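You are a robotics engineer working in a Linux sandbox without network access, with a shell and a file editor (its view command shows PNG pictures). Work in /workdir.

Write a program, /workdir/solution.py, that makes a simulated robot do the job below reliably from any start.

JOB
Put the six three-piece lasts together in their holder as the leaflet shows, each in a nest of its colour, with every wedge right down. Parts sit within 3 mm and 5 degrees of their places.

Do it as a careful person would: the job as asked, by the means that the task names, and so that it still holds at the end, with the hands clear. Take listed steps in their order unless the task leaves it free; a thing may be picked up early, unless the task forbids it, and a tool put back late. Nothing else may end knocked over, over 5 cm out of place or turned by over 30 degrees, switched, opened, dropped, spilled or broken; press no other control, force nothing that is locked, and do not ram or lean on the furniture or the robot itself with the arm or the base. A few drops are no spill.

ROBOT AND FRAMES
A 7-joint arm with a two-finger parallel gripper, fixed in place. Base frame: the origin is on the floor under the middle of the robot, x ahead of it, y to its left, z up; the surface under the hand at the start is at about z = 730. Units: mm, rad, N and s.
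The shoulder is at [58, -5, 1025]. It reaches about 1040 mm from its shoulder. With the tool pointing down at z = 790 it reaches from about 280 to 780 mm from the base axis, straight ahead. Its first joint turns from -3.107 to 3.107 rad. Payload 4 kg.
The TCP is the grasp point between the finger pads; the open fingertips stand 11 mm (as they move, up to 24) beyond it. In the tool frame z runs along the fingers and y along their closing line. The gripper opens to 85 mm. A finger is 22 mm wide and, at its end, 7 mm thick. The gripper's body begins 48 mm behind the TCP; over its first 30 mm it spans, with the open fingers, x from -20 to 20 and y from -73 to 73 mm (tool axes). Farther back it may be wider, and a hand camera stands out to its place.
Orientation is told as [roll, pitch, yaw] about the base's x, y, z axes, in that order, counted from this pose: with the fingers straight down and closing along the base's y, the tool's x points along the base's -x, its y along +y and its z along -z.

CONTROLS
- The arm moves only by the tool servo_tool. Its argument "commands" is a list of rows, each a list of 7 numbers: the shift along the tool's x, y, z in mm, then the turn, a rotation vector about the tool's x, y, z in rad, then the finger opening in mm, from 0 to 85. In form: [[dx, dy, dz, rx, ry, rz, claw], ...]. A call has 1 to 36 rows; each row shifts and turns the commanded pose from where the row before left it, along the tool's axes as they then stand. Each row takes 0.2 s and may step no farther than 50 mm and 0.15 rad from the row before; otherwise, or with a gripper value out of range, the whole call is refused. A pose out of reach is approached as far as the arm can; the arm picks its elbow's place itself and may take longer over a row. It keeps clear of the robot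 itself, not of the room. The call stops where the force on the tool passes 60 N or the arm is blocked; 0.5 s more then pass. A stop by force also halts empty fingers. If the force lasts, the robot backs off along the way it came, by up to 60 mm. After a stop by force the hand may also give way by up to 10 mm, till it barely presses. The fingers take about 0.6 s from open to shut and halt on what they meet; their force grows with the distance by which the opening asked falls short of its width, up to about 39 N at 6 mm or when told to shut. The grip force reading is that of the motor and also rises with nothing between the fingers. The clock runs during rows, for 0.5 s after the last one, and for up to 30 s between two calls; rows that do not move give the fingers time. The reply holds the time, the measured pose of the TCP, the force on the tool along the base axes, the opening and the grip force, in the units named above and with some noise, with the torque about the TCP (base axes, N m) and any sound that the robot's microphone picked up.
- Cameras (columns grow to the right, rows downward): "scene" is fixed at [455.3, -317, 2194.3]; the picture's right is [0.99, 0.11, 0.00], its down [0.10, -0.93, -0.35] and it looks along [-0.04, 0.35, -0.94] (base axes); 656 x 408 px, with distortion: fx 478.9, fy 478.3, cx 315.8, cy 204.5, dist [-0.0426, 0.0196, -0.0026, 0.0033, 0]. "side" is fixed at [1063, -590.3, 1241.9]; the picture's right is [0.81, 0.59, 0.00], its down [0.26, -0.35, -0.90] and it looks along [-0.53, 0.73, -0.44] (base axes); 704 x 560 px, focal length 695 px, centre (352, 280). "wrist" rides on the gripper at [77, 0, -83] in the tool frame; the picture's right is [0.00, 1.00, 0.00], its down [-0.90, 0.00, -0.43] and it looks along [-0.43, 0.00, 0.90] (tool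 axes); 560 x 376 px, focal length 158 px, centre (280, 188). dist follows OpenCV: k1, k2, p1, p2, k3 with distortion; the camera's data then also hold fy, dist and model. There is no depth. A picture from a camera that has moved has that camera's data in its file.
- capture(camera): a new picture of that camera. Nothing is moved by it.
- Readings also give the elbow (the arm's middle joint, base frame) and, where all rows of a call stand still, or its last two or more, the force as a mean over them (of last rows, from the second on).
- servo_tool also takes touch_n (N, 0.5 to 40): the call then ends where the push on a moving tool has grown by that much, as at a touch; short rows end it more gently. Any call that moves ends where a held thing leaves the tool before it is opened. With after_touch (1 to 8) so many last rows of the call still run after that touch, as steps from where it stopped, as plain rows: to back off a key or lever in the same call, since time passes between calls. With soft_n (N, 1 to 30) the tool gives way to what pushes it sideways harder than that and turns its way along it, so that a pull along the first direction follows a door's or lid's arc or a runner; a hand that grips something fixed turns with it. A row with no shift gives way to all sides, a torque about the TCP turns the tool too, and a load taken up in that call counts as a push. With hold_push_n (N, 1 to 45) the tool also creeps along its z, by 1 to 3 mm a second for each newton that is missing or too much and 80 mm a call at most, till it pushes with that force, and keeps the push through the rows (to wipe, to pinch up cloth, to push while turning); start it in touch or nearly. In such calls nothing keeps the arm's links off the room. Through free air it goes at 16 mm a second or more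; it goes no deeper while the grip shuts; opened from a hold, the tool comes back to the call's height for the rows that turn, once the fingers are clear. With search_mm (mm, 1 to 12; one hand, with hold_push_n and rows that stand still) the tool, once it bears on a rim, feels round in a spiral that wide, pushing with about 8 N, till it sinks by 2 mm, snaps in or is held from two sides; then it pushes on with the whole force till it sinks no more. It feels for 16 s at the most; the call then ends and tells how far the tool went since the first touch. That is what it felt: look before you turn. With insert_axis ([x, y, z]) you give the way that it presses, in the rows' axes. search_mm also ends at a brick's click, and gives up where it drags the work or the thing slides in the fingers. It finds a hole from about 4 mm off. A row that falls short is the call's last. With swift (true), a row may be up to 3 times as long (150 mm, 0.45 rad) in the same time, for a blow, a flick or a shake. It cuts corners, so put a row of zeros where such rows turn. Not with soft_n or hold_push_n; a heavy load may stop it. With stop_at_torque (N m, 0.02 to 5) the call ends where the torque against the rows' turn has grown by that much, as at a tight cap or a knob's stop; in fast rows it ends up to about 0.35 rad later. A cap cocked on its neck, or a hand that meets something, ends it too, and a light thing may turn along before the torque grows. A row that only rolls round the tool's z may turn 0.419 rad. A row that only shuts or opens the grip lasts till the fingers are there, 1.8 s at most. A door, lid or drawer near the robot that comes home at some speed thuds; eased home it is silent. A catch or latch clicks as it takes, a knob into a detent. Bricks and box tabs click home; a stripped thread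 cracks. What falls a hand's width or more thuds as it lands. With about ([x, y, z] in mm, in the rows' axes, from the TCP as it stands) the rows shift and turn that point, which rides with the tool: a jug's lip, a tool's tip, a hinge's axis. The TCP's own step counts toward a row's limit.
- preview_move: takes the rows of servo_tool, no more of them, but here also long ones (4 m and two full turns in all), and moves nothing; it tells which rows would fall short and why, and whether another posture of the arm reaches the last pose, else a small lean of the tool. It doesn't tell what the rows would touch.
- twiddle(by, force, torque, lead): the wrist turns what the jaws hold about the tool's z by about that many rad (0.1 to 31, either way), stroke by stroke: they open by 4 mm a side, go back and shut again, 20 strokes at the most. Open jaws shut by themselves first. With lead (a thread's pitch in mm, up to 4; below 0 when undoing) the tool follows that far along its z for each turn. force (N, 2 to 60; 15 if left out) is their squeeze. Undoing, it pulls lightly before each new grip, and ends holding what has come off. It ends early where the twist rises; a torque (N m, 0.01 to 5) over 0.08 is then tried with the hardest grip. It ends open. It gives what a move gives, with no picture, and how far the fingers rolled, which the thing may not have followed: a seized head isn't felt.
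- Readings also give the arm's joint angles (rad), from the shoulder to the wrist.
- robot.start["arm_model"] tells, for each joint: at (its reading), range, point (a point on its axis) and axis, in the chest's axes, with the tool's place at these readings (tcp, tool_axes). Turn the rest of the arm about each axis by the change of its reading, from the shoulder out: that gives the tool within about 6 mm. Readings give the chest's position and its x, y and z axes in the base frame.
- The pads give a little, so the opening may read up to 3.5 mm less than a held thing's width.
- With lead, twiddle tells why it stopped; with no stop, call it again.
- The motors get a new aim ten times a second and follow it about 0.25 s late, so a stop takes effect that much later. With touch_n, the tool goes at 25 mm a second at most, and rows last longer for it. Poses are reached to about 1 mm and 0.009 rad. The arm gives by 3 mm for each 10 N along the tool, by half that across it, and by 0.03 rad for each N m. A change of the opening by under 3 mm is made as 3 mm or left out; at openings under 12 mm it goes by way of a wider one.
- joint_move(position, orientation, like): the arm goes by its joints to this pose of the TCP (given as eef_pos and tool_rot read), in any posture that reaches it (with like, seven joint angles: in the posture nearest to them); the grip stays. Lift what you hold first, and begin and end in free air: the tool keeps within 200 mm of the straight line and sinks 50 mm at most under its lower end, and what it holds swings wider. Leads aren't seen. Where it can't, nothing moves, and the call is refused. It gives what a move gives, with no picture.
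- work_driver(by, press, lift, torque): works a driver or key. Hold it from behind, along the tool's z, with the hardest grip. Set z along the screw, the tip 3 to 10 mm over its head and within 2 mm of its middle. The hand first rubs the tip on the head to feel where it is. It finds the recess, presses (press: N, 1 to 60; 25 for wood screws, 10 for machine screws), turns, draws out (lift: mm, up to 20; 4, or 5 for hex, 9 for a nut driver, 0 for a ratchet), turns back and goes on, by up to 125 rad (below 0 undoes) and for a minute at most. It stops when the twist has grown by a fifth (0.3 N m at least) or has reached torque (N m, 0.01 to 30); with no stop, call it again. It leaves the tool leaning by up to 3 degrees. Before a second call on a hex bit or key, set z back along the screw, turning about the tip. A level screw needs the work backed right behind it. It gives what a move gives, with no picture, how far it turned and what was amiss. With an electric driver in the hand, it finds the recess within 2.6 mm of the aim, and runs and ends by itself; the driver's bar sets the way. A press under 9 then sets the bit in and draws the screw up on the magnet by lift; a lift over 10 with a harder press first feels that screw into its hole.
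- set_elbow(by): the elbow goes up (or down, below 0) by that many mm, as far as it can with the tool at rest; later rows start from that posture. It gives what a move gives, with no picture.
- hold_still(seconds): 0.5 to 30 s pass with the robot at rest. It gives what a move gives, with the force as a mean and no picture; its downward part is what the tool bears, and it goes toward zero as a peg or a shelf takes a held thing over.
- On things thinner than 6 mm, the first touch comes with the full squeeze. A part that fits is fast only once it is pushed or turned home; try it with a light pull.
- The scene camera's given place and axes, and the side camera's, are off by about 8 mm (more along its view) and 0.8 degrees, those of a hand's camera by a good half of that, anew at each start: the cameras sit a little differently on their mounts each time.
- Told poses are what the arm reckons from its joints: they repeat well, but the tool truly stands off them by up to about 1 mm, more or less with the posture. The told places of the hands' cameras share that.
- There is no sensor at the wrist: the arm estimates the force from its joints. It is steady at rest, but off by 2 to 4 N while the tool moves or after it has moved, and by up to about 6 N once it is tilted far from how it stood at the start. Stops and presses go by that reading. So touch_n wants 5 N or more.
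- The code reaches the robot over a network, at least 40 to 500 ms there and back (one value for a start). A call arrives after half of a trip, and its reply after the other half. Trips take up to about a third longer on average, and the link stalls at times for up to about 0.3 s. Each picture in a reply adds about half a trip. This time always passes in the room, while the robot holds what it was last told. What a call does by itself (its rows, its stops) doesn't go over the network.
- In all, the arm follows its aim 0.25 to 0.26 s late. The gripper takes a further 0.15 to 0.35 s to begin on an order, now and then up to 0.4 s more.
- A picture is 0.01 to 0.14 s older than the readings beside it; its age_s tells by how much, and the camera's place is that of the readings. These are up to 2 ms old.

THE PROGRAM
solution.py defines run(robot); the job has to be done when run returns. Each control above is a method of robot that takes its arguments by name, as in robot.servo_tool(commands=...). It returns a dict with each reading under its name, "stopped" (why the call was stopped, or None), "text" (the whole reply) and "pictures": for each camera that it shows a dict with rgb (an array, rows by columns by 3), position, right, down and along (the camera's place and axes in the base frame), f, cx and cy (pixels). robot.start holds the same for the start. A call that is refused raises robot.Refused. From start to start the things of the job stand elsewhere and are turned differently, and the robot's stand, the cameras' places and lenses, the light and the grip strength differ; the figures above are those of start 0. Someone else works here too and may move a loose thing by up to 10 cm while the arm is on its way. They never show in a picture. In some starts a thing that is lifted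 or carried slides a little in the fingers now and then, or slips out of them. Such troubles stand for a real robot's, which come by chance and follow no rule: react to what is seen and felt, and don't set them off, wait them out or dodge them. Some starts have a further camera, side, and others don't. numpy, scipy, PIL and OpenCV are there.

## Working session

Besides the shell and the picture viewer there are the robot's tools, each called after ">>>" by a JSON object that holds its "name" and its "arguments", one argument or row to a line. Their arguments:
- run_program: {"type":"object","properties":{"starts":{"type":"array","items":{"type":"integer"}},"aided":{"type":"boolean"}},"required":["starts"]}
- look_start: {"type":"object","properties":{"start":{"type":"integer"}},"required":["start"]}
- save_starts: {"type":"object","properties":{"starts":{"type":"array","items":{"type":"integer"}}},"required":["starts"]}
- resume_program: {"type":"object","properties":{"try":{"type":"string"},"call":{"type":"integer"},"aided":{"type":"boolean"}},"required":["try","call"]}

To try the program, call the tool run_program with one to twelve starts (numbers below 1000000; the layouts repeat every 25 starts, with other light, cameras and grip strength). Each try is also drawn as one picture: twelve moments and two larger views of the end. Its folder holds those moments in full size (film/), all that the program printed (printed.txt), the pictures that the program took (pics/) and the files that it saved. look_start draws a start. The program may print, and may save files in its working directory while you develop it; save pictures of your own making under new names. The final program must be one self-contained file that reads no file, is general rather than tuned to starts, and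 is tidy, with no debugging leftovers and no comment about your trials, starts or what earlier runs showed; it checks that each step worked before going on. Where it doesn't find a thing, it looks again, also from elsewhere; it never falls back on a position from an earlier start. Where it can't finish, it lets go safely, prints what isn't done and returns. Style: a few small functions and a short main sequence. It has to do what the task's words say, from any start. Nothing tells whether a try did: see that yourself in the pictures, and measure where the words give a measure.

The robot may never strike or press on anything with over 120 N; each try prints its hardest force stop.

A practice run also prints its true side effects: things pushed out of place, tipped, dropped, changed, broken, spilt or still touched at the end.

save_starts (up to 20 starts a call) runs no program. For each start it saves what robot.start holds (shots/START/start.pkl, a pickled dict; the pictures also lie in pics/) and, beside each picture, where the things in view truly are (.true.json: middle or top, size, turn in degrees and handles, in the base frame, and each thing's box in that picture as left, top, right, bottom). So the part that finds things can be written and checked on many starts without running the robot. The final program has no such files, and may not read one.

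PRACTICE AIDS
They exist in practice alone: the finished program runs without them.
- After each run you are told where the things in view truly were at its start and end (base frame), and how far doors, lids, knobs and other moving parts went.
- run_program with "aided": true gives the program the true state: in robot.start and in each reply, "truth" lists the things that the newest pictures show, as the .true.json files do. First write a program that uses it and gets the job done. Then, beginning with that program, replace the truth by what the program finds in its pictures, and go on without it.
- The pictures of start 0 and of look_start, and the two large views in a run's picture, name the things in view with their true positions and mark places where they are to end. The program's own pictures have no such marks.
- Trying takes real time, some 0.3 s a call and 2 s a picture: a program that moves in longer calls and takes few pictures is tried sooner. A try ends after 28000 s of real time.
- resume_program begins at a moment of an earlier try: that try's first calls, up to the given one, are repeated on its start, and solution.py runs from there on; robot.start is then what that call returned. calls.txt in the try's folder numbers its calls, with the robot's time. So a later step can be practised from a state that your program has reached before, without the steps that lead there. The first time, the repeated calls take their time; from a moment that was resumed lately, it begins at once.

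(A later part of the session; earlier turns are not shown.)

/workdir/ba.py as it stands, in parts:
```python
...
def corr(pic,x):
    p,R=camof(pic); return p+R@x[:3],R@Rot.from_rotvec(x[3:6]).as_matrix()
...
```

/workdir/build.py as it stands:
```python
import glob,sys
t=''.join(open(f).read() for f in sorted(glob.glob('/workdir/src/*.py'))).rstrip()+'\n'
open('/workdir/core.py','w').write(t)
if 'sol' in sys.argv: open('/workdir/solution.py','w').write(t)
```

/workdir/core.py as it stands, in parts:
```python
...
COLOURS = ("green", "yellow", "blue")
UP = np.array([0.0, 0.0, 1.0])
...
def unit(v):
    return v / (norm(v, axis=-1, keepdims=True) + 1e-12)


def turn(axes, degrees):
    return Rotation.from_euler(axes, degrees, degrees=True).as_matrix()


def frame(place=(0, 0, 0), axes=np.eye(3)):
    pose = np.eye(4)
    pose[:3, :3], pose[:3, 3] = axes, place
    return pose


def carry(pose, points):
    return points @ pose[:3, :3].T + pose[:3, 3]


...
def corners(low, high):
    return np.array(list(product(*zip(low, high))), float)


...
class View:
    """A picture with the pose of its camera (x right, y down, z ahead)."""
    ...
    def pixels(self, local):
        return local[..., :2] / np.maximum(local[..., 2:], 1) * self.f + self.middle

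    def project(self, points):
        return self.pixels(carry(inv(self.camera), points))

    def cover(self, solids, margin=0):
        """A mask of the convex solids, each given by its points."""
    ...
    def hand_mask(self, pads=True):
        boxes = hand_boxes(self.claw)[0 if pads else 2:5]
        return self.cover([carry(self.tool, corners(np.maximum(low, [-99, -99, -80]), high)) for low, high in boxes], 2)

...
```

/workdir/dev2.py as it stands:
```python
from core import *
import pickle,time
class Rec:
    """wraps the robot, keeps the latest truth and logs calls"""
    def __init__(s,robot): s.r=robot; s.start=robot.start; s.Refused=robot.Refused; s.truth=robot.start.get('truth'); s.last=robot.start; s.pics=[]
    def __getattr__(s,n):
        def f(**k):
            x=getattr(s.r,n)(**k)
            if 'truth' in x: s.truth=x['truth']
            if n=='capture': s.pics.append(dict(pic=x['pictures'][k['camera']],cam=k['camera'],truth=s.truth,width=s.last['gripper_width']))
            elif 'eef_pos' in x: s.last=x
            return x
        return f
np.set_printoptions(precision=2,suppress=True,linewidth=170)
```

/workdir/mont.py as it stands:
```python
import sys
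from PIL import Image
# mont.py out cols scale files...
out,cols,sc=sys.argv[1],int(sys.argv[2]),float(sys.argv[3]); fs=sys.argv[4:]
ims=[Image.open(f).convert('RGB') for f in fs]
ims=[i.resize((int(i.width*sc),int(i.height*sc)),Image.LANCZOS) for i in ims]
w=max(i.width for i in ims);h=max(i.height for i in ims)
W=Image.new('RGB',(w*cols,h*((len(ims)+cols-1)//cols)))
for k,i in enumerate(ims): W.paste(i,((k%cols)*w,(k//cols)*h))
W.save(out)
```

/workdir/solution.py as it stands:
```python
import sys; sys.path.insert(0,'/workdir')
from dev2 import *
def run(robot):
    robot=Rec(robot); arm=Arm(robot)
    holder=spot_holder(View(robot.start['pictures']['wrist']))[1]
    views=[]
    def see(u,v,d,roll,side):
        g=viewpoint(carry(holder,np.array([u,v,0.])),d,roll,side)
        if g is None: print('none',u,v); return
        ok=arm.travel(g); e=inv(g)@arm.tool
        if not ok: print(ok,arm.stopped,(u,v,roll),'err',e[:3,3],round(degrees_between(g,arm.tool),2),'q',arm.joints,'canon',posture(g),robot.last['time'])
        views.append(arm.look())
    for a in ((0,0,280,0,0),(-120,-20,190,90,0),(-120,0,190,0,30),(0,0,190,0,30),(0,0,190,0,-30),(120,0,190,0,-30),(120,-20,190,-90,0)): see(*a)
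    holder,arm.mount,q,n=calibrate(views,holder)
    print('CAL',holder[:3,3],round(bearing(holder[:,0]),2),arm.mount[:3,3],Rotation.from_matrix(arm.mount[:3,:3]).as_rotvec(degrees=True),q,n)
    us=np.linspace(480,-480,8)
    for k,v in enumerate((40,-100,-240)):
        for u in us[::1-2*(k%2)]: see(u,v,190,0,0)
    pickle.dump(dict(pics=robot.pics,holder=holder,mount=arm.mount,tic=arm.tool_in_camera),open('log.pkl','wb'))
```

>>> {"name": "run_program", "arguments": {
  "starts": [0,5,10,23,18,16],
  "aided": true
}}

```text
start 0: the program ran to its end; ended at 66 s after 62 calls; force stops 0; side effects: none; picture: runs/007_start0/film.png
truly, at the start (base frame, mm): left last toe middle [313.0, 614.0, 763.0], turned -156.0 degrees; last heel middle [804.0, -162.0, 765.0], turned -70.0 degrees; last wedge middle [578.0, 133.0, 772.0], turned 179.0 degrees; right last toe middle [882.0, -83.0, 765.0], turned 83.0 degrees; last heel middle [108.0, 477.0, 756.0], turned 75.0 degrees; last wedge middle [425.0, 282.0, 772.0], turned -99.0 degrees; left last toe middle [888.0, 66.0, 767.0], turned 168.0 degrees; last heel middle [315.0, 291.0, 767.0], turned 96.0 degrees; last wedge middle [411.0, 122.0, 774.0], turned -33.0 degrees; right last toe middle [247.0, 541.0, 766.0], turned -138.0 degrees; last heel middle [535.0, 6.0, 767.0], turned -17.0 degrees; last wedge middle [641.0, 35.0, 774.0], turned 120.0 degrees; left last toe middle [687.0, -78.0, 769.0], turned 74.0 degrees; last heel middle [260.0, 329.0, 769.0], turned -45.0 degrees; last wedge middle [490.0, 67.0, 776.0], turned 121.0 degrees; right last toe middle [432.0, 532.0, 769.0], turned -42.0 degrees
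truly, at the end (base frame, mm): left last toe middle [313.0, 614.0, 763.0], turned -156.0 degrees; last heel middle [804.0, -162.0, 765.0], turned -70.0 degrees; last wedge middle [578.0, 133.0, 772.0], turned 179.0 degrees; right last toe middle [882.0, -83.0, 765.0], turned 83.0 degrees; last heel middle [108.0, 477.0, 756.0], turned 75.0 degrees; last wedge middle [425.0, 282.0, 772.0], turned -99.0 degrees; left last toe middle [888.0, 66.0, 767.0], turned 168.0 degrees; last heel middle [315.0, 291.0, 767.0], turned 96.0 degrees; last wedge middle [411.0, 122.0, 774.0], turned -33.0 degrees; right last toe middle [230.0, 626.0, 758.0], turned -155.0 degrees; last heel middle [535.0, 6.0, 767.0], turned -17.0 degrees; last wedge middle [641.0, 35.0, 774.0], turned 120.0 degrees; left last toe middle [687.0, -78.0, 769.0], turned 74.0 degrees; last heel middle [260.0, 329.0, 769.0], turned -45.0 degrees; last wedge middle [490.0, 67.0, 776.0], turned 121.0 degrees; right last toe middle [432.0, 532.0, 769.0], turned -42.0 degrees
CAL [618.47 273.33 753.83] -44.92 [ 2.6  -1.1   9.52] [ 0.02 -0.02 -0.09] 1.0 1811

start 5: the program ran to its end; ended at 89 s after 62 calls; force stops 0; side effects: none; picture: runs/007_start5/film.png
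truly, at the start (base frame, mm): left last toe middle [344.0, 629.0, 765.0], turned 22.0 degrees; last heel middle [745.0, -87.0, 765.0], turned -94.0 degrees; last wedge middle [576.0, 124.0, 772.0], turned -158.0 degrees; right last toe middle [893.0, 67.0, 765.0], turned 1.0 degrees; last heel middle [191.0, 561.0, 747.0], turned -141.0 degrees; last wedge middle [407.0, 272.0, 772.0], turned -46.0 degrees; left last toe middle [947.0, -52.0, 764.0], turned -4.0 degrees; last heel middle [355.0, 197.0, 767.0], turned -49.0 degrees; last wedge middle [438.0, 148.0, 774.0], turned -50.0 degrees; right last toe middle [284.0, 439.0, 767.0], turned 42.0 degrees; last heel middle [571.0, -35.0, 767.0], turned -96.0 degrees; last wedge middle [588.0, 57.0, 774.0], turned 148.0 degrees; left last toe middle [827.0, -23.0, 769.0], turned 56.0 degrees; last heel middle [234.0, 595.0, 750.0], turned -140.0 degrees; last wedge middle [467.0, 55.0, 776.0], turned 72.0 degrees; right last toe middle [432.0, 532.0, 769.0], turned -42.0 degrees
truly, at the end (base frame, mm): left last toe middle [344.0, 629.0, 765.0], turned 22.0 degrees; last heel middle [745.0, -87.0, 765.0], turned -94.0 degrees; last wedge middle [576.0, 124.0, 772.0], turned -158.0 degrees; right last toe middle [893.0, 67.0, 765.0], turned 1.0 degrees; last heel middle [191.0, 561.0, 747.0], turned -141.0 degrees; last wedge middle [407.0, 272.0, 772.0], turned -46.0 degrees; left last toe middle [947.0, -52.0, 764.0], turned -4.0 degrees; last heel middle [355.0, 197.0, 767.0], turned -49.0 degrees; last wedge middle [438.0, 148.0, 774.0], turned -50.0 degrees; right last toe middle [284.0, 439.0, 767.0], turned 42.0 degrees; last heel middle [571.0, -35.0, 767.0], turned -96.0 degrees; last wedge middle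 [588.0, 57.0, 774.0], turned 148.0 degrees; left last toe middle [827.0, -23.0, 769.0], turned 56.0 degrees; last heel middle [234.0, 595.0, 750.0], turned -140.0 degrees; last wedge middle [467.0, 55.0, 776.0], turned 72.0 degrees; right last toe middle [432.0, 532.0, 769.0], turned -42.0 degrees
CAL [616.52 273.88 754.18] -44.68 [ 2.89 -2.02 -2.57] [ 0.04 -0.17 -0.  ] 1.0 2002

start 10: the program ran to its end; ended at 69 s after 62 calls; force stops 0; side effects: none; picture: runs/007_start10/film.png
truly, at the start (base frame, mm): left last toe middle [44.0, 529.0, 756.0], turned 134.0 degrees; last heel middle [835.0, -54.0, 756.0], turned 130.0 degrees; last wedge middle [495.0, 184.0, 772.0], turned -45.0 degrees; right last toe middle [793.0, -146.0, 756.0], turned -73.0 degrees; last heel middle [165.0, 491.0, 765.0], turned 1.0 degrees; last wedge middle [304.0, 345.0, 772.0], turned 19.0 degrees; left last toe middle [916.0, 12.0, 758.0], turned 139.0 degrees; last heel middle [221.0, 387.0, 767.0], turned 177.0 degrees; last wedge middle [368.0, 219.0, 774.0], turned -50.0 degrees; right last toe middle [247.0, 658.0, 767.0], turned 75.0 degrees; last heel middle [738.0, -196.0, 748.0], turned 54.0 degrees; last wedge middle [517.0, 111.0, 774.0], turned -45.0 degrees; left last toe middle [620.0, -35.0, 769.0], turned 113.0 degrees; last heel middle [201.0, 581.0, 769.0], turned 47.0 degrees; last wedge middle [424.0, 163.0, 776.0], turned -41.0 degrees; right last toe middle [265.0, 525.0, 769.0], turned -158.0 degrees
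truly, at the end (base frame, mm): left last toe middle [44.0, 529.0, 756.0], turned 134.0 degrees; last heel middle [835.0, -54.0, 756.0], turned 130.0 degrees; last wedge middle [495.0, 184.0, 772.0], turned -45.0 degrees; right last toe middle [793.0, -146.0, 756.0], turned -73.0 degrees; last heel middle [165.0, 491.0, 765.0], turned 1.0 degrees; last wedge middle [304.0, 345.0, 772.0], turned 19.0 degrees; left last toe middle [916.0, 12.0, 758.0], turned 139.0 degrees; last heel middle [221.0, 387.0, 767.0], turned 177.0 degrees; last wedge middle [368.0, 219.0, 774.0], turned -50.0 degrees; right last toe middle [247.0, 658.0, 767.0], turned 75.0 degrees; last heel middle [738.0, -196.0, 748.0], turned 54.0 degrees; last wedge middle [517.0, 111.0, 774.0], turned -45.0 degrees; left last toe middle [620.0, -35.0, 769.0], turned 113.0 degrees; last heel middle [201.0, 581.0, 769.0], turned 47.0 degrees; last wedge middle [424.0, 163.0, 776.0], turned -41.0 degrees; right last toe middle [265.0, 525.0, 769.0], turned -158.0 degrees
CAL [549.49 341.99 754.27] -45.13 [-1.   -1.43 -1.15] [ 0.14  0.13 -0.21] 1.0 2007

start 23: the program ran to its end; ended at 67 s after 62 calls; force stops 0; side effects: none; picture: runs/007_start23/film.png
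truly, at the start (base frame, mm): left last toe middle [292.0, 680.0, 760.0], turned -55.0 degrees; last heel middle [733.0, -112.0, 765.0], turned 91.0 degrees; last wedge middle [555.0, 152.0, 772.0], turned 6.0 degrees; right last toe middle [917.0, -79.0, 756.0], turned 70.0 degrees; last heel middle [121.0, 551.0, 756.0], turned -113.0 degrees; last wedge middle [372.0, 339.0, 772.0], turned 116.0 degrees; left last toe middle [982.0, -7.0, 758.0], turned -66.0 degrees; last heel middle [258.0, 293.0, 767.0], turned -71.0 degrees; last wedge middle [403.0, 184.0, 774.0], turned -50.0 degrees; right last toe middle [251.0, 435.0, 767.0], turned -1.0 degrees; last heel middle [498.0, 74.0, 767.0], turned -9.0 degrees; last wedge middle [590.0, 21.0, 774.0], turned -34.0 degrees; left last toe middle [826.0, 10.0, 769.0], turned 18.0 degrees; last heel middle [79.0, 509.0, 751.0], turned 33.0 degrees; last wedge middle [460.0, 127.0, 776.0], turned -41.0 degrees; right last toe middle [329.0, 513.0, 769.0], turned -50.0 degrees
truly, at the end (base frame, mm): left last toe middle [292.0, 680.0, 760.0], turned -55.0 degrees; last heel middle [733.0, -112.0, 765.0], turned 91.0 degrees; last wedge middle [555.0, 152.0, 772.0], turned 6.0 degrees; right last toe middle [917.0, -79.0, 756.0], turned 70.0 degrees; last heel middle [121.0, 551.0, 756.0], turned -113.0 degrees; last wedge middle [372.0, 339.0, 772.0], turned 116.0 degrees; left last toe middle [982.0, -7.0, 758.0], turned -66.0 degrees; last heel middle [258.0, 293.0, 767.0], turned -71.0 degrees; last wedge middle [403.0, 184.0, 774.0], turned -50.0 degrees; right last toe middle [251.0, 435.0, 767.0], turned -1.0 degrees; last heel middle [498.0, 74.0, 767.0], turned -9.0 degrees; last wedge middle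 [590.0, 21.0, 774.0], turned -34.0 degrees; left last toe middle [826.0, 10.0, 769.0], turned 18.0 degrees; last heel middle [79.0, 509.0, 751.0], turned 33.0 degrees; last wedge middle [460.0, 127.0, 776.0], turned -41.0 degrees; right last toe middle [329.0, 513.0, 769.0], turned -50.0 degrees
CAL [584.13 306.46 754.11] -44.86 [-5.85  0.79  4.31] [-0.04 -0.31 -0.41] 1.0 1943

start 18: the program ran to its end; ended at 73 s after 62 calls; force stops 0; side effects: none; picture: runs/007_start18/film.png
truly, at the start (base frame, mm): left last toe middle [331.0, 662.0, 765.0], turned -172.0 degrees; last heel middle [829.0, -101.0, 756.0], turned -63.0 degrees; last wedge middle [601.0, 219.0, 772.0], turned -45.0 degrees; right last toe middle [882.0, 164.0, 765.0], turned 165.0 degrees; last heel middle [194.0, 579.0, 759.0], turned -171.0 degrees; last wedge middle [403.0, 412.0, 772.0], turned 158.0 degrees; left last toe middle [978.0, 12.0, 758.0], turned -111.0 degrees; last heel middle [340.0, 382.0, 767.0], turned 165.0 degrees; last wedge middle [452.0, 252.0, 774.0], turned -18.0 degrees; right last toe middle [221.0, 445.0, 767.0], turned -158.0 degrees; last heel middle [722.0, 109.0, 767.0], turned 137.0 degrees; last wedge middle [651.0, 122.0, 774.0], turned -23.0 degrees; left last toe middle [807.0, 58.0, 769.0], turned 19.0 degrees; last heel middle [318.0, 457.0, 769.0], turned 142.0 degrees; last wedge middle [530.0, 198.0, 776.0], turned -41.0 degrees; right last toe middle [383.0, 537.0, 769.0], turned -53.0 degrees
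truly, at the end (base frame, mm): left last toe middle [331.0, 662.0, 765.0], turned -172.0 degrees; last heel middle [829.0, -101.0, 756.0], turned -63.0 degrees; last wedge middle [601.0, 219.0, 772.0], turned -45.0 degrees; right last toe middle [882.0, 164.0, 765.0], turned 165.0 degrees; last heel middle [194.0, 579.0, 759.0], turned -171.0 degrees; last wedge middle [403.0, 412.0, 772.0], turned 158.0 degrees; left last toe middle [978.0, 12.0, 758.0], turned -111.0 degrees; last heel middle [340.0, 382.0, 767.0], turned 165.0 degrees; last wedge middle [452.0, 252.0, 774.0], turned -18.0 degrees; right last toe middle [221.0, 445.0, 767.0], turned -158.0 degrees; last heel middle [722.0, 109.0, 767.0], turned 137.0 degrees; last wedge middle [651.0, 122.0, 774.0], turned -23.0 degrees; left last toe middle [807.0, 58.0, 769.0], turned 19.0 degrees; last heel middle [318.0, 457.0, 769.0], turned 142.0 degrees; last wedge middle [530.0, 198.0, 776.0], turned -41.0 degrees; right last toe middle [383.0, 537.0, 769.0], turned -53.0 degrees
CAL [656.23 380.42 754.21] -45.09 [-4.13  1.94  1.78] [-0.16  0.14 -0.31] 1.0 1779

start 16: the program ran to its end; ended at 82 s after 62 calls; force stops 0; side effects: none; picture: runs/007_start16/film.png
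truly, at the start (base frame, mm): left last toe middle [295.0, 542.0, 761.0], turned 54.0 degrees; last heel middle [974.0, -20.0, 765.0], turned 170.0 degrees; last wedge middle [612.0, 86.0, 772.0], turned -159.0 degrees; right last toe middle [820.0, -48.0, 765.0], turned 44.0 degrees; last heel middle [299.0, 372.0, 765.0], turned -6.0 degrees; last wedge middle [442.0, 237.0, 772.0], turned -46.0 degrees; left last toe middle [953.0, -126.0, 763.0], turned -78.0 degrees; last heel middle [345.0, 176.0, 767.0], turned -111.0 degrees; last wedge middle [479.0, 92.0, 774.0], turned 111.0 degrees; right last toe middle [380.0, 410.0, 767.0], turned -40.0 degrees; last heel middle [724.0, -56.0, 767.0], turned 18.0 degrees; last wedge middle [629.0, -16.0, 774.0], turned 129.0 degrees; left last toe middle [877.0, -247.0, 760.0], turned -120.0 degrees; last heel middle [226.0, 431.0, 769.0], turned -28.0 degrees; last wedge middle [530.0, 57.0, 776.0], turned -41.0 degrees; right last toe middle [467.0, 497.0, 769.0], turned -42.0 degrees
truly, at the end (base frame, mm): left last toe middle [295.0, 542.0, 761.0], turned 54.0 degrees; last heel middle [974.0, -20.0, 765.0], turned 170.0 degrees; last wedge middle [612.0, 86.0, 772.0], turned -159.0 degrees; right last toe middle [820.0, -48.0, 765.0], turned 44.0 degrees; last heel middle [299.0, 372.0, 765.0], turned -6.0 degrees; last wedge middle [442.0, 237.0, 772.0], turned -46.0 degrees; left last toe middle [953.0, -126.0, 763.0], turned -78.0 degrees; last heel middle [345.0, 176.0, 767.0], turned -111.0 degrees; last wedge middle [479.0, 92.0, 774.0], turned 111.0 degrees; right last toe middle [380.0, 410.0, 767.0], turned -40.0 degrees; last heel middle [724.0, -56.0, 767.0], turned 18.0 degrees; last wedge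 middle [629.0, -16.0, 774.0], turned 129.0 degrees; left last toe middle [877.0, -247.0, 760.0], turned -120.0 degrees; last heel middle [226.0, 431.0, 769.0], turned -28.0 degrees; last wedge middle [530.0, 57.0, 776.0], turned -41.0 degrees; right last toe middle [467.0, 497.0, 769.0], turned -42.0 degrees
CAL [654.08 239.41 754.02] -45.07 [ 0.52 -2.18  1.94] [0.25 0.25 0.32] 1.0 1792
```

```bash
cd /workdir
python3 - <<'E'
from dev2 import *
np.set_printoptions(precision=1)
print(pickle.load(open('toe2.pkl','rb'))[0]); print(pickle.load(open('heel2.pkl','rb'))[0])
L=pickle.load(open('runs/007_start5/log.pkl','rb'))
print(L['pics'][10]['truth'][:5])
import json
print(json.load(open('shots/5/pics/000_scene.true.json'))[:5] if 0 else '')
E
ls shots/5 shots/5/pics; python3 mont.py v/a.png 4 0.8 runs/007_start{5,10,16,18,23}/pics/0{21,29,33,49}_wrist.png 2>&1 | tail -1; ls runs/007_start5/pics | grep png | tr '\n' ' '
```

```text
[[  0.   73.6  17.2  20.4  25.3  24.9  18.1   7.5  -5.5 -18.4 -27.  -28.6 -25.3 -21.3 -17.3]
 [  2.   74.7  18.8  21.6  26.4  26.6  18.3   7.7  -5.4 -19.4 -27.6 -29.1 -25.9 -21.7 -18.7]
 [  5.   74.8  19.8  22.6  27.3  27.1  19.4   8.4  -6.3 -20.8 -27.6 -29.4 -26.2 -21.8 -19.8]
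 [ 10.   75.5  20.2  23.2  27.8  27.3  19.2   8.2  -7.1 -21.8 -26.4 -29.1 -26.2 -21.5 -20.3]
 [ 16.   72.2  20.3  23.2  27.1  26.6  19.4   8.4  -6.7 -20.2 -25.4 -27.6 -25.3 -21.3 -20.3]
 [ 23.   62.   20.9  22.8  25.3  25.   19.9   8.7  -5.5 -17.  -22.4 -24.6 -23.7 -21.3 -20.9]
 [ 31.4  43.7  21.6  21.9  22.3  22.1  18.5   8.6  -3.7 -12.8 -18.1 -20.4 -21.3 -21.6 -21.6]
 [ 37.   36.1  19.4  18.2  18.   18.   15.6   7.7  -2.7 -11.  -15.6 -17.9 -18.8 -19.4 -19.4]
 [ 43.   28.7  17.   14.7  14.4  14.   12.5   6.8  -1.8  -9.3 -13.1 -15.1 -16.4 -16.9 -17. ]
 [ 50.   24.1  14.3  13.3  13.4  11.4   9.9   5.9  -0.8  -7.4 -10.7 -12.8 -14.1 -14.5 -14.3]
 [ 56.   20.8  13.   12.7  12.5  10.1   8.4   5.5  -0.1  -6.3  -9.2 -11.1 -12.4 -12.9 -13. ]
 [ 58.7  19.   11.2  11.   10.6   9.8   8.2   5.4   0.1  -5.5  -8.3  -9.9 -10.7 -11.1 -11.2]]
[[ 0.  41.1 17.  18.4 18.4 17.1 14.   8.2]
 [ 2.  41.8 18.7 19.6 19.8 18.6 15.4  9.1]
 [ 5.  42.9 19.8 20.7 20.9 19.5 16.5 10.9]
 [12.  43.7 20.2 21.2 21.5 20.3 17.1 11.4]
 [21.  43.2 20.6 21.6 21.6 20.3 17.2 11.3]
 [31.4 40.5 21.7 21.7 21.3 20.1 17.2 11.1]
 [40.  37.2 18.2 18.6 18.2 17.1 14.8  9.7]
 [50.  33.7 14.4 15.  14.7 13.8 12.   7.9]
 [56.  31.5 13.  13.1 12.8 12.1 10.6  7.4]
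 [58.7 29.7 11.2 11.  10.8 10.3  9.1  6.2]]
[{'name': 'left last toe', 'centre': [344.0, 629.0, 765.0], 'size': [49.0, 66.0, 52.0], 'yaw': 22.0, 'tilt': 0, 'foot_top_z': [739.0, 791.0]}, {'name': 'last heel', 'centre': [745.0, -87.0, 765.0], 'size': [38.0, 39.0, 52.0], 'yaw': -94.0, 'tilt': 0, 'foot_top_z': [739.0, 791.0]}, {'name': 'last wedge', 'centre': [576.0, 124.0, 772.0], 'size': [38.0, 29.0, 66.0], 'yaw': -158.0, 'tilt': 0, 'foot_top_z': [739.0, 805.0]}, {'name': 'right last toe', 'centre': [893.0, 67.0, 765.0], 'size': [49.0, 66.0, 52.0], 'yaw': 1.0, 'tilt': 0, 'foot_top_z': [739.0, 791.0]}, {'name': 'last heel', 'centre': [191.0, 561.0, 747.0], 'size': [38.0, 39.0, 52.0], 'yaw': -141.0, 'tilt': 93, 'foot_top_z': [722.0, 773.0]}]

shots/5:
pics
start.pkl

shots/5/pics:
000_scene.json
000_scene.png
000_scene.true.json
000_side.json
000_side.png
000_side.true.json
000_wrist.json
000_wrist.png
000_wrist.true.json
FileNotFoundError: [Errno 2] No such file or directory: 'runs/007_start5/pics/021_wrist.png'
000_scene.png 000_side.png 000_wrist.png 003_wrist.png 005_wrist.png 008_wrist.png 010_wrist.png 013_wrist.png 015_wrist.png 018_wrist.png 020_wrist.png 023_wrist.png 026_wrist.png 028_wrist.png 030_wrist.png 033_wrist.png 035_wrist.png 038_wrist.png 040_wrist.png 042_wrist.png 045_wrist.png 047_wrist.png 050_wrist.png 052_wrist.png 054_wrist.png 057_wrist.png 059_wrist.png 062_wrist.png 064_wrist.png 066_wrist.png 069_wrist.png 071_wrist.png 074_wrist.png 076_wrist.png 
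```

```bash
cd /workdir && cat > sets.py <<'E'
from dev2 import *
import glob
def load(d):
    L=pickle.load(open(f'/workdir/runs/{d}/log.pkl','rb')); vs=[]
    for e in L['pics']:
        v=View(e['pic'],L['mount']); v.tool=v.told@L['tic']; v.claw=e['width']; v.truth=e['truth']; vs.append(v)
    return L,vs
def show(ims,cols,out='/workdir/v/a.png',scale=1):
    ims=[np.clip(i,0,255).astype('u1') for i in ims]
    if scale!=1: ims=[cv2.resize(i,None,fx=scale,fy=scale,interpolation=cv2.INTER_AREA if scale<1 else cv2.INTER_CUBIC) for i in ims]
    while len(ims)%cols: ims.append(ims[0]*0)
    cv2.imwrite(out,np.vstack([np.hstack(ims[i:i+cols]) for i in range(0,len(ims),cols)])[...,::-1])
E
python3 - <<'E'
from sets import *
ims=[]
for s in (5,10,16,18,23):
    L,vs=load(f'007_start{s}'); ims+=[vs[i].rgb[:300] for i in (22,15,26)]
show(ims,3)
E
```

```text
(no output)
```

View /workdir/v/a.png

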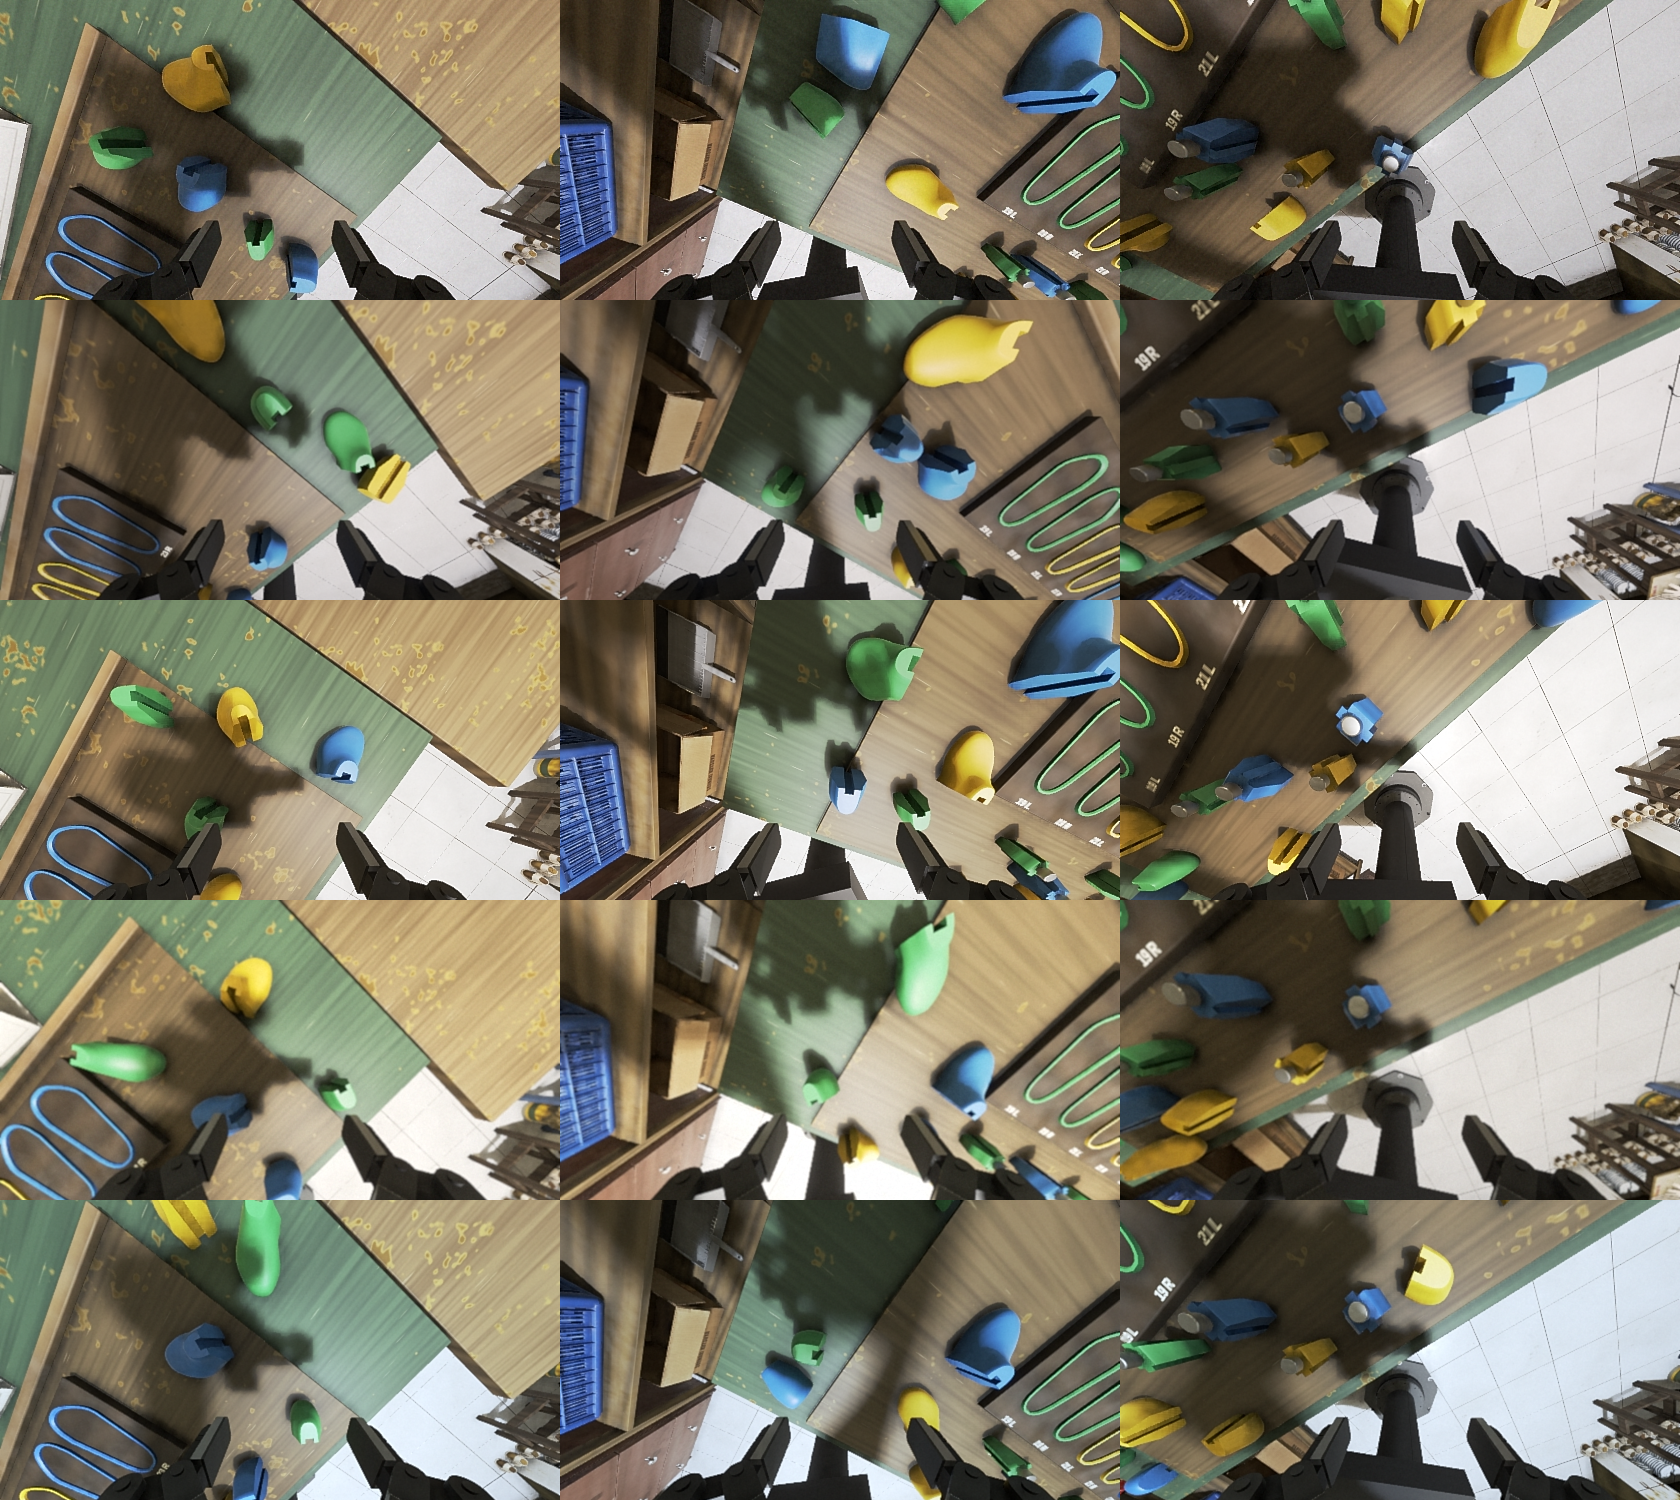

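```bash
cd /workdir && cat > src/10_shapes.py <<'E'
# ---------------------------------------------------------------- the pieces

SIZES = (0.874, 0.932, 1.0)
HEIGHT, GAP, TAPER = 58.7, 7.9, 0.049  # the cut faces lie at y = +-(GAP + TAPER * z)
GROOVE, TONGUE, KNOB = (4.9, 5.75), (4.45, 5.0), (7.5, 4.5, 14.0)
STATIONS = np.array([0, 0.18, 0.38, 0.57, 0.76, 0.92, 1, 0.92, 0.76, 0.57, 0.38, 0.18, 0])
# Level by level, for the largest size: z, the length from the cut face, and x at the stations along it.
RIGHT_TOE = np.array([
    (0, 73.6, 17.2, 20.4, 25.3, 24.9, 18.1, 7.5, -5.5, -18.4, -27.0, -28.6, -25.3, -21.3, -17.2),
    (2, 74.7, 18.8, 21.6, 26.4, 26.6, 18.3, 7.7, -5.4, -19.4, -27.6, -29.1, -25.9, -21.7, -18.7),
    (5, 74.8, 19.8, 22.6, 27.3, 27.1, 19.4, 8.4, -6.3, -20.8, -27.6, -29.4, -26.2, -21.8, -19.8),
    (10, 75.5, 20.2, 23.2, 27.8, 27.3, 19.2, 8.2, -7.1, -21.8, -26.4, -29.1, -26.2, -21.5, -20.3),
    (16, 72.2, 20.3, 23.2, 27.1, 26.6, 19.4, 8.4, -6.7, -20.2, -25.4, -27.6, -25.3, -21.3, -20.3),
    (23, 62.0, 20.9, 22.8, 25.3, 25.0, 19.9, 8.7, -5.5, -17.0, -22.4, -24.6, -23.7, -21.3, -20.9),
    (31.4, 43.7, 21.6, 21.9, 22.3, 22.1, 18.5, 8.6, -3.7, -12.8, -18.1, -20.4, -21.3, -21.6, -21.6),
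    (37, 36.1, 19.4, 18.2, 18.0, 18.0, 15.6, 7.7, -2.7, -11.0, -15.6, -17.9, -18.8, -19.4, -19.4),
    (43, 28.7, 17.0, 14.7, 14.4, 14.0, 12.5, 6.8, -1.8, -9.3, -13.1, -15.1, -16.4, -16.9, -17.0),
    (50, 24.1, 14.3, 13.3, 13.4, 11.4, 9.9, 5.9, -0.8, -7.4, -10.7, -12.8, -14.1, -14.5, -14.3),
    (56, 20.8, 13.0, 12.7, 12.5, 10.1, 8.4, 5.5, -0.1, -6.3, -9.2, -11.1, -12.4, -12.9, -13.0),
    (58.7, 19.0, 11.2, 11.0, 10.6, 9.8, 8.2, 5.4, 0.1, -5.5, -8.3, -9.9, -10.7, -11.1, -11.2)])
HALF_HEEL = np.array([
    (0, 41.1, 17.0, 18.4, 18.4, 17.1, 14.0, 8.2), (2, 41.8, 18.7, 19.6, 19.8, 18.6, 15.4, 9.1),
    (5, 42.9, 19.8, 20.7, 20.9, 19.5, 16.5, 10.9), (12, 43.7, 20.2, 21.2, 21.5, 20.3, 17.1, 11.4),
    (21, 43.2, 20.6, 21.6, 21.6, 20.3, 17.2, 11.3), (31.4, 40.5, 21.7, 21.7, 21.3, 20.1, 17.2, 11.1),
    (40, 37.2, 18.2, 18.6, 18.2, 17.1, 14.8, 9.7), (50, 33.7, 14.4, 15.0, 14.7, 13.8, 12.0, 7.9),
    (56, 31.5, 13.0, 13.1, 12.8, 12.1, 10.6, 7.4), (58.7, 29.7, 11.2, 11.0, 10.8, 10.3, 9.1, 6.2)])


def subdivide(counts):
    """Cuts segments into pieces: for each piece, its segment and where along it its middle lies."""
    which = np.repeat(np.arange(len(counts)), counts)
    first = np.repeat(np.cumsum(counts) - counts, counts)
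    return which, (np.arange(len(which)) - first + 0.5) / counts[which]


E
python3 build.py; cat crops.py | head -20; python3 - <<'E'
from sets import *
import ba
L=pickle.load(open('runs/005_start0/log.pkl','rb')); X0=np.load('he0.npy')
ims=[]
for e in L:
    if e['tag'] not in('wedge23','wedge19'): continue
    v=View(e['pic']); p,R=ba.corr(e['pic'],X0); v.camera=frame(p,R)
    c=np.array((490,67,739+58.) if e['tag']=='wedge23' else (578,133,739+51.))
    uv=v.project(c+[0,0,7]); z=carry(inv(v.camera),c)[2]; s=300/(40*158/z)
    im=cv2.warpAffine(e['pic']['rgb'],np.array([[s,0,150-s*uv[0]],[0,s,150-s*uv[1]]]),(300,300),flags=cv2.INTER_CUBIC)
    el=np.degrees(np.arcsin(unit(p-c)[2]))
    a=np.linspace(0,6.28,40)
    for r,h in ((7.5,14),(7.5,4.5)):
        for u in (v.project(c+np.c_[r*np.cos(a),r*np.sin(a),a*0+h+.5])-uv)*s+150: cv2.circle(im,tuple(np.round(u).astype(int).tolist()),1,(255,0,0),-1)
    ims.append((el,im))
ims.sort(key=lambda t:t[0]); print([round(t[0]) for t in ims])
show([t[1] for t in ims[:12]],6)
E
```

```text
from ba import *
from PIL import Image
def lookat(pic,x,c,n=300,span=100):
    p,R=corr(pic,x); z=c-p; D=np.linalg.norm(z); z/=D; r=np.cross(z,[0,0,1.]); r/=np.linalg.norm(r); dn=np.cross(z,r)
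    a,b=np.meshgrid(*[(np.arange(n)-n/2+.5)*span/n]*2); X=c+a[...,None]*r+b[...,None]*dn
    uv,d=proj(pic,p,R,X)
    return cv2.remap(pic['rgb'],uv[...,0].astype('f4'),uv[...,1].astype('f4'),cv2.INTER_CUBIC)
C=dict(heel23=(260,329,769),toe23R=(432,532,769),wedge19=(578,133,772),wedge23=(490,67,776),heel21=(535,6,767),toe23L=(687,-78,769))
if __name__=='__main__':
    L=pickle.load(open('runs/005_start0/log.pkl','rb')); x=np.load('he0.npy')
    from collections import Counter; print(Counter(e['tag'] for e in L))
    nm=sys.argv[1]; E=[e for e in L if e['tag']==nm]
    idx=eval(sys.argv[2]) if len(sys.argv)>2 else range(len(E)); n=int(sys.argv[3]) if len(sys.argv)>3 else 260; cols=1850//n
    ims=[]
    for i in idx:
        im=lookat(E[i]['pic'],x,np.array(C[nm],float),n); cv2.putText(im,str(i),(3,15),0,.5,(255,0,0),1); ims.append(im)
    while len(ims)%cols: ims.append(ims[0]*0)
    Image.fromarray(np.vstack([np.hstack(ims[i:i+cols]) for i in range(0,len(ims),cols)])).save('v/a.png')
[18, 18, 19, 20, 20, 25, 36, 36, 37, 37, 37, 37, 38, 41, 41, 41, 41, 50, 50, 67, 67, 67, 67, 67, 68, 68, 68, 68, 68, 69, 69, 69, 69]
```

View /workdir/v/a.png

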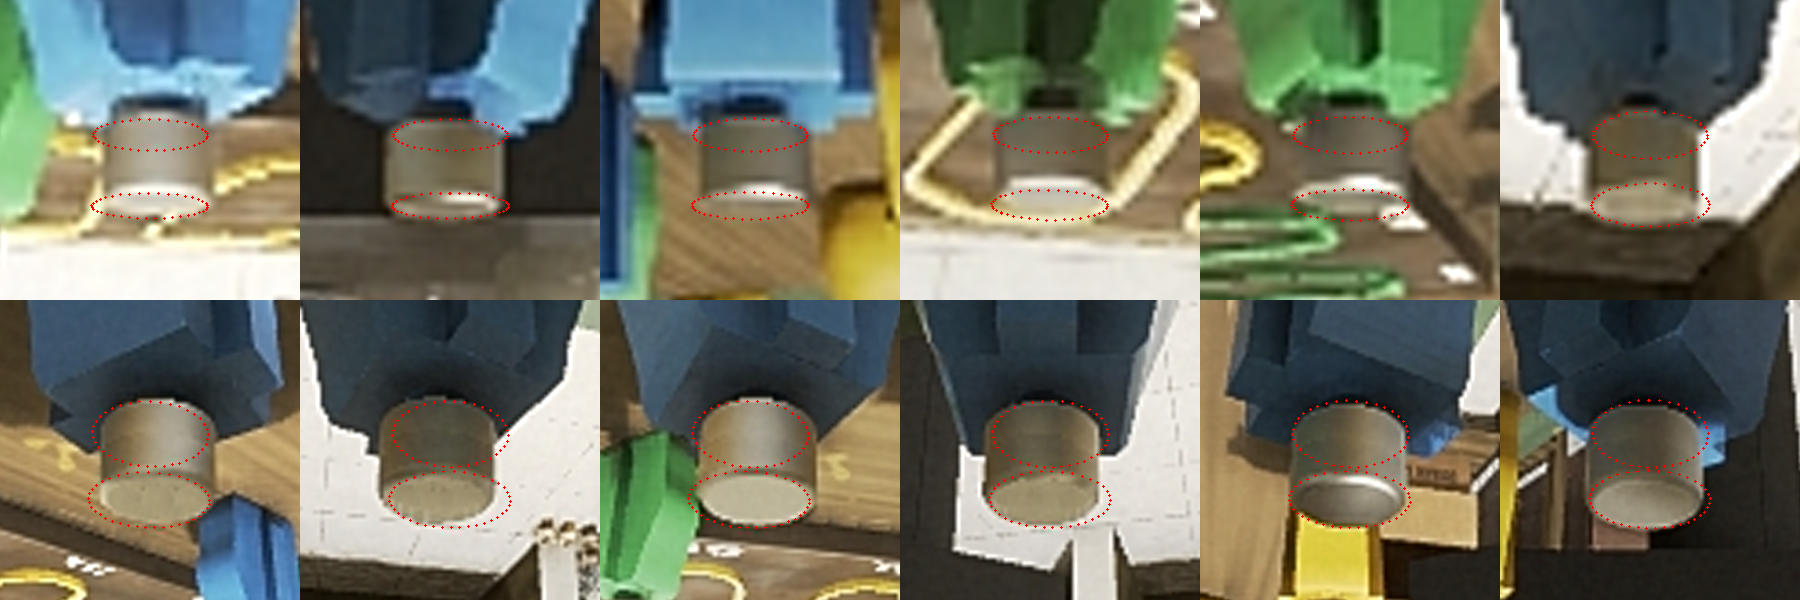

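```bash
cd /workdir && sed -i 's/(7.5, 4.5, 14.0)/(7.0, 5.0, 14.5)/' src/10_shapes.py && cat >> src/10_shapes.py <<'E'
def loft(rings, cap):
    """Corners and triangles of the solid through rings that run anticlockwise, from the lowest up."""
    levels, count = np.shape(rings)[:2]
    faces = [face[::-1] for face in cap] + [np.add(face, (levels - 1) * count) for face in cap]
    for level, j in product(range(levels - 1), range(count)):
        a, b = level * count + j, level * count + (j + 1) % count
        c, d = a + count, b + count
        faces += [(a, b, d), (a, d, c)] if j < count // 2 else [(a, b, c), (b, d, c)]
    return np.reshape(rings, (-1, 3)), np.array(faces)


def grooved_piece(table, size):
    """A toe, or a heel turned round: a stack of outlines that begin and end at the groove."""
    half, depth = GROOVE
    smooth = CubicSpline(np.arange(13), np.eye(13))(np.linspace(0, 12, 25))
    rings = []
    for z, length, *xs in table * size:
        x = np.r_[half, half, smooth @ xs, -half, -half]
        y = np.r_[depth, 0, smooth @ STATIONS * length, 0, depth] + GAP * size + TAPER * z
        rings.append(np.c_[x, y, np.full(29, z)])
    cap = [(0, j, j + 1) for j in range(1, 14)] + [(0, 14, 28)] + [(28, j, j + 1) for j in range(14, 27)]
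    return loft(rings, cap)


def wedge_body(size):
    top, (half, depth) = 58.0 * size, TONGUE
    levels = [(0, 17.1, 3, 0.01), (2.79, 19.9, 3, 0.01), (2.8, 19.9, 3, 2.5), (9, 20.4, half, depth),
              (30.6 * size, 21.75, half, depth), (top - 2.8, 12.5, half, depth), (top, 11.2, half, depth)]
    rings = []
    for z, width, x, out in levels:
        y = GAP * size + TAPER * z
        side = np.array([(x, -y - out), (x, -y), (width * size, -y), (width * size, y), (x, y), (x, y + out)])
        rings.append(np.c_[np.r_[side, -side], np.full(12, z)])
    cap = [(2, 3, 4), (2, 4, 1), (4, 5, 6), (4, 6, 7), (1, 4, 7)]
    return loft(rings, cap + [np.add(face, 6) % 12 for face in cap])


def wedge_knob(size):
    radius, *heights = KNOB
    circle = turn("z", np.arange(16)[:, None] * 22.5)[:, :, 0] * radius
    return loft([circle + UP * (58.0 * size + z) for z in heights], [(0, j, j + 1) for j in range(1, 15)])


def first_hit(rays, triangles):
    """How many of its lengths each ray from the origin runs till it enters the solid."""
    normals = np.cross(triangles[:, 1] - triangles[:, 0], triangles[:, 2] - triangles[:, 0])
    offsets = (normals * triangles[:, 0]).sum(1)
    triangles, normals, offsets = (a[offsets < 0] for a in (triangles, normals, offsets))
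    sides = np.cross(triangles, triangles[:, [1, 2, 0]])
    within = (rays @ sides[:, 0].T <= 0) & (rays @ sides[:, 1].T <= 0) & (rays @ sides[:, 2].T <= 0)
    return np.where(within, offsets / np.minimum(rays @ normals.T, -1e-12), np.inf).min(1)


class Shape:
    """The mesh of a left toe, right toe, heel or wedge of one colour, and what follows from it."""

    def __init__(self, name, colour):
        self.name, self.colour, self.kind = f"{COLOURS[colour]} {name}", colour, name.split()[-1]
        size = SIZES[colour]
        if name == "wedge":
            points, faces = wedge_body(size)
        elif name == "heel":
            points, faces = grooved_piece(np.c_[HALF_HEEL, 0 * HALF_HEEL[:, 0], -HALF_HEEL[:, :1:-1]], size)
            points = points * [-1, -1, 1]
        else:
            points, faces = grooved_piece(RIGHT_TOE if name == "right toe" else
                                          np.c_[RIGHT_TOE[:, :2], -RIGHT_TOE[:, :1:-1]], size)
        self.painted = len(points)  # the points after these belong to the steel knob
        volumes = np.linalg.det(points[faces]) / 6
        self.volume = volumes.sum()
        self.middle = volumes @ points[faces].sum(1) / 4 / self.volume
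        if name == "wedge":
            knob, knob_faces = wedge_knob(size)
            points, faces = np.r_[points, knob], np.r_[faces, knob_faces + len(points)]
        self.points, self.faces, triangles = points, faces, points[faces]
        spans = np.cross(triangles[:, 1] - triangles[:, 0], triangles[:, 2] - triangles[:, 0])
        self.normals = unit(spans)
        owner = {(face[i - 1], face[i]): k for k, face in enumerate(faces.tolist()) for i in range(3)}
        edges = np.array([(a, b, k, owner[b, a]) for (a, b), k in owner.items() if a < b])
        self.edges, self.edge_faces = edges[:, :2], edges[:, 2:]
        self.sharp = np.prod(self.normals[self.edge_faces], 1).sum(1) < 0.7
        self.hull = ConvexHull(points)
        self.outer = points[self.hull.vertices]

    def contour(self, local, f):
        """The visible outline and creases, with the piece at that pose in a camera's frame: points on
        them, their normals in the picture, whether the background lies beyond, and each one's length."""
        points = carry(local, self.points)
        front = ((self.normals @ local[:3, :3].T * points[self.faces[:, 0]]).sum(1) < 0)[self.edge_faces]
        drawn = np.flatnonzero((front[:, 0] != front[:, 1]) | (self.sharp & front[:, 0]))
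        start, end = points[self.edges[drawn].T]
        run = (end[:, :2] / end[:, 2:] - start[:, :2] / start[:, 2:]) * f
        counts = np.ceil(norm(run, axis=1) / 3 + 1e-9).astype(int)
        which, share = subdivide(counts)
        spots = start[which] + (end - start)[which] * share[:, None]
        normals = (unit(run)[:, ::-1] * np.where(front[drawn, :1], [-1, 1], [1, -1]))[which]
        rays, aside = spots / spots[:, 2:], np.c_[normals, 0 * share] / f
        near, far = np.split(first_hit(np.r_[rays + 0.02 * aside, rays + 2.5 * aside], points[self.faces]), 2)
        keep = (near > spots[:, 2] - 1) & (np.isinf(near) == np.isinf(far))
        outline = np.isinf(near) & (self.edges[drawn[which], 0] < self.painted)
        return spots[keep], normals[keep], outline[keep], (norm(run, axis=1) / counts)[which][keep]


shape_of = lru_cache(Shape)
NAMES = ("left toe", "right toe", "heel", "wedge")


E
python3 build.py; cat >> sets.py <<'E'
def truth_parts(truth):
    out=[]
    for t in truth:
        nm=t['name'].replace('last ',''); h=t['size'][2]-(14 if nm=='wedge' else 0); col=0 if h<53.5 else 1 if h<57 else 2
        sh=shape_of(nm,col); c=(sh.points.min(0)+sh.points.max(0))/2; R=turn('z',t['yaw'])
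        out.append((sh,frame(np.array(t['centre'])-R@c,R),t))
    return out
def silhouette(v,sh,pose):
    m=np.zeros(v.rgb.shape[:2],'u1'); loc=carry(inv(v.camera)@pose,sh.points)
    if loc[:,2].min()<20: return m
    px=np.round(v.pixels(loc)*16).astype('i4')
    for f in sh.faces[sh.faces.max(1)<sh.painted]: cv2.fillConvexPoly(m,px[f],1,shift=4)
    return m
E
python3 - <<'E'
from sets import *
for c in range(3):
    for n in NAMES:
        s=shape_of(n,c); print(s.name,np.ptp(s.points,axis=0),s.middle,round(s.volume),len(s.faces),len(s.outer))
X={k:[] for k in ('g','y','b','bg','bench')}
for st in (0,5,10,16,18,23):
    L,vs=load(f'007_start{st}')
    for v in vs[7:]:
        P=truth_parts(v.truth); ms=[silhouette(v,sh,T) for sh,T,t in P]; cnt=sum(cv2.dilate(m,np.ones((5,5),'u1')) for m in ms)
        hand=v.hand_mask()|v.cover([carry(T,sh.points[sh.painted:]) for sh,T,t in P if sh.kind=='wedge'],2)
        for (sh,T,t),m in zip(P,ms):
            if t['tilt']>3 or norm(T[:3,3]-v.camera[:3,3])>330: continue
            m=(cv2.erode(m,np.ones((5,5),'u1'))>0)&(cnt==1)&~hand
            X['gyb'[sh.colour]].append(np.c_[v.rgb[m],np.full(m.sum(),st)])
        ben=v.cover([carry(L['holder'],corners((-580,-280,-24),(580,130,-24)))])&~hand&(cnt==0)&~v.cover([carry(L['holder'],corners((-257,-87,0),(257,87,5)))],2)
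        ben&=~(cv2.dilate((v.tints[...,2]>.25).astype('u1'),np.ones((7,7),'u1'))>0)
        X['bg'].append(np.c_[v.rgb[ben][::7],np.full(len(v.rgb[ben][::7]),st)])
X={k:np.vstack(x) for k,x in X.items() if x}
pickle.dump(X,open('cols.pkl','wb'))
ims=[]
for st in (0,5,10,16,18,23):
    im=np.zeros((450,600,3))
    for k,col in (('bg',(1,1,1)),('g',(0,1,0)),('y',(1,.8,0)),('b',(.2,.5,1))):
        x=X[k][X[k][:,3]==st][:,:3]; l=np.log(x+10); a=l[:,0]-l[:,1]; b=l[:,2]-l[:,1]
        h=np.histogram2d(b,a,bins=(450,600),range=((-2,1),(-1.4,.8)))[0][::-1]; h=cv2.GaussianBlur(h,(0,0),1.5)
        im+=np.clip(np.log1p(h/h.sum()*3e4)/4,0,1)[...,None]*col*255*(.7 if k=='bg' else 1)
    im[150]=80; im[:,382]=80
    ims.append(im)
show(ims,3)
E
```

```text
green left toe [50.62 66.42 51.3 ] [ 0.66 33.78 16.8 ] 73363 692 129
green right toe [50.62 66.42 51.3 ] [-0.66 33.78 16.8 ] 73363 692 129
green heel [38.   38.71 51.3 ] [  0.   -24.47  22.42] 48599 576 182
green wedge [38.02 28.78 65.19] [-0.   -0.   25.17] 30727 224 56
yellow left toe [53.98 70.82 54.71] [ 0.7  35.92 17.96] 89381 692 129
yellow right toe [53.98 70.82 54.71] [-0.7  35.92 17.96] 89381 692 129
yellow heel [40.52 41.28 54.71] [  0.   -26.01  23.93] 59353 576 182
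yellow wedge [40.54 30.02 68.56] [-0.   -0.   26.79] 36755 224 56
blue left toe [57.92 75.99 58.7 ] [ 0.75 38.43 19.32] 110908 692 129
blue right toe [57.92 75.99 58.7 ] [-0.75 38.43 19.32] 110908 692 129
blue heel [43.48 44.29 58.7 ] [ -0.   -27.81  25.7 ] 73816 576 182
blue wedge [43.5  31.48 72.5 ] [-0.    0.   28.69] 44801 224 56
```

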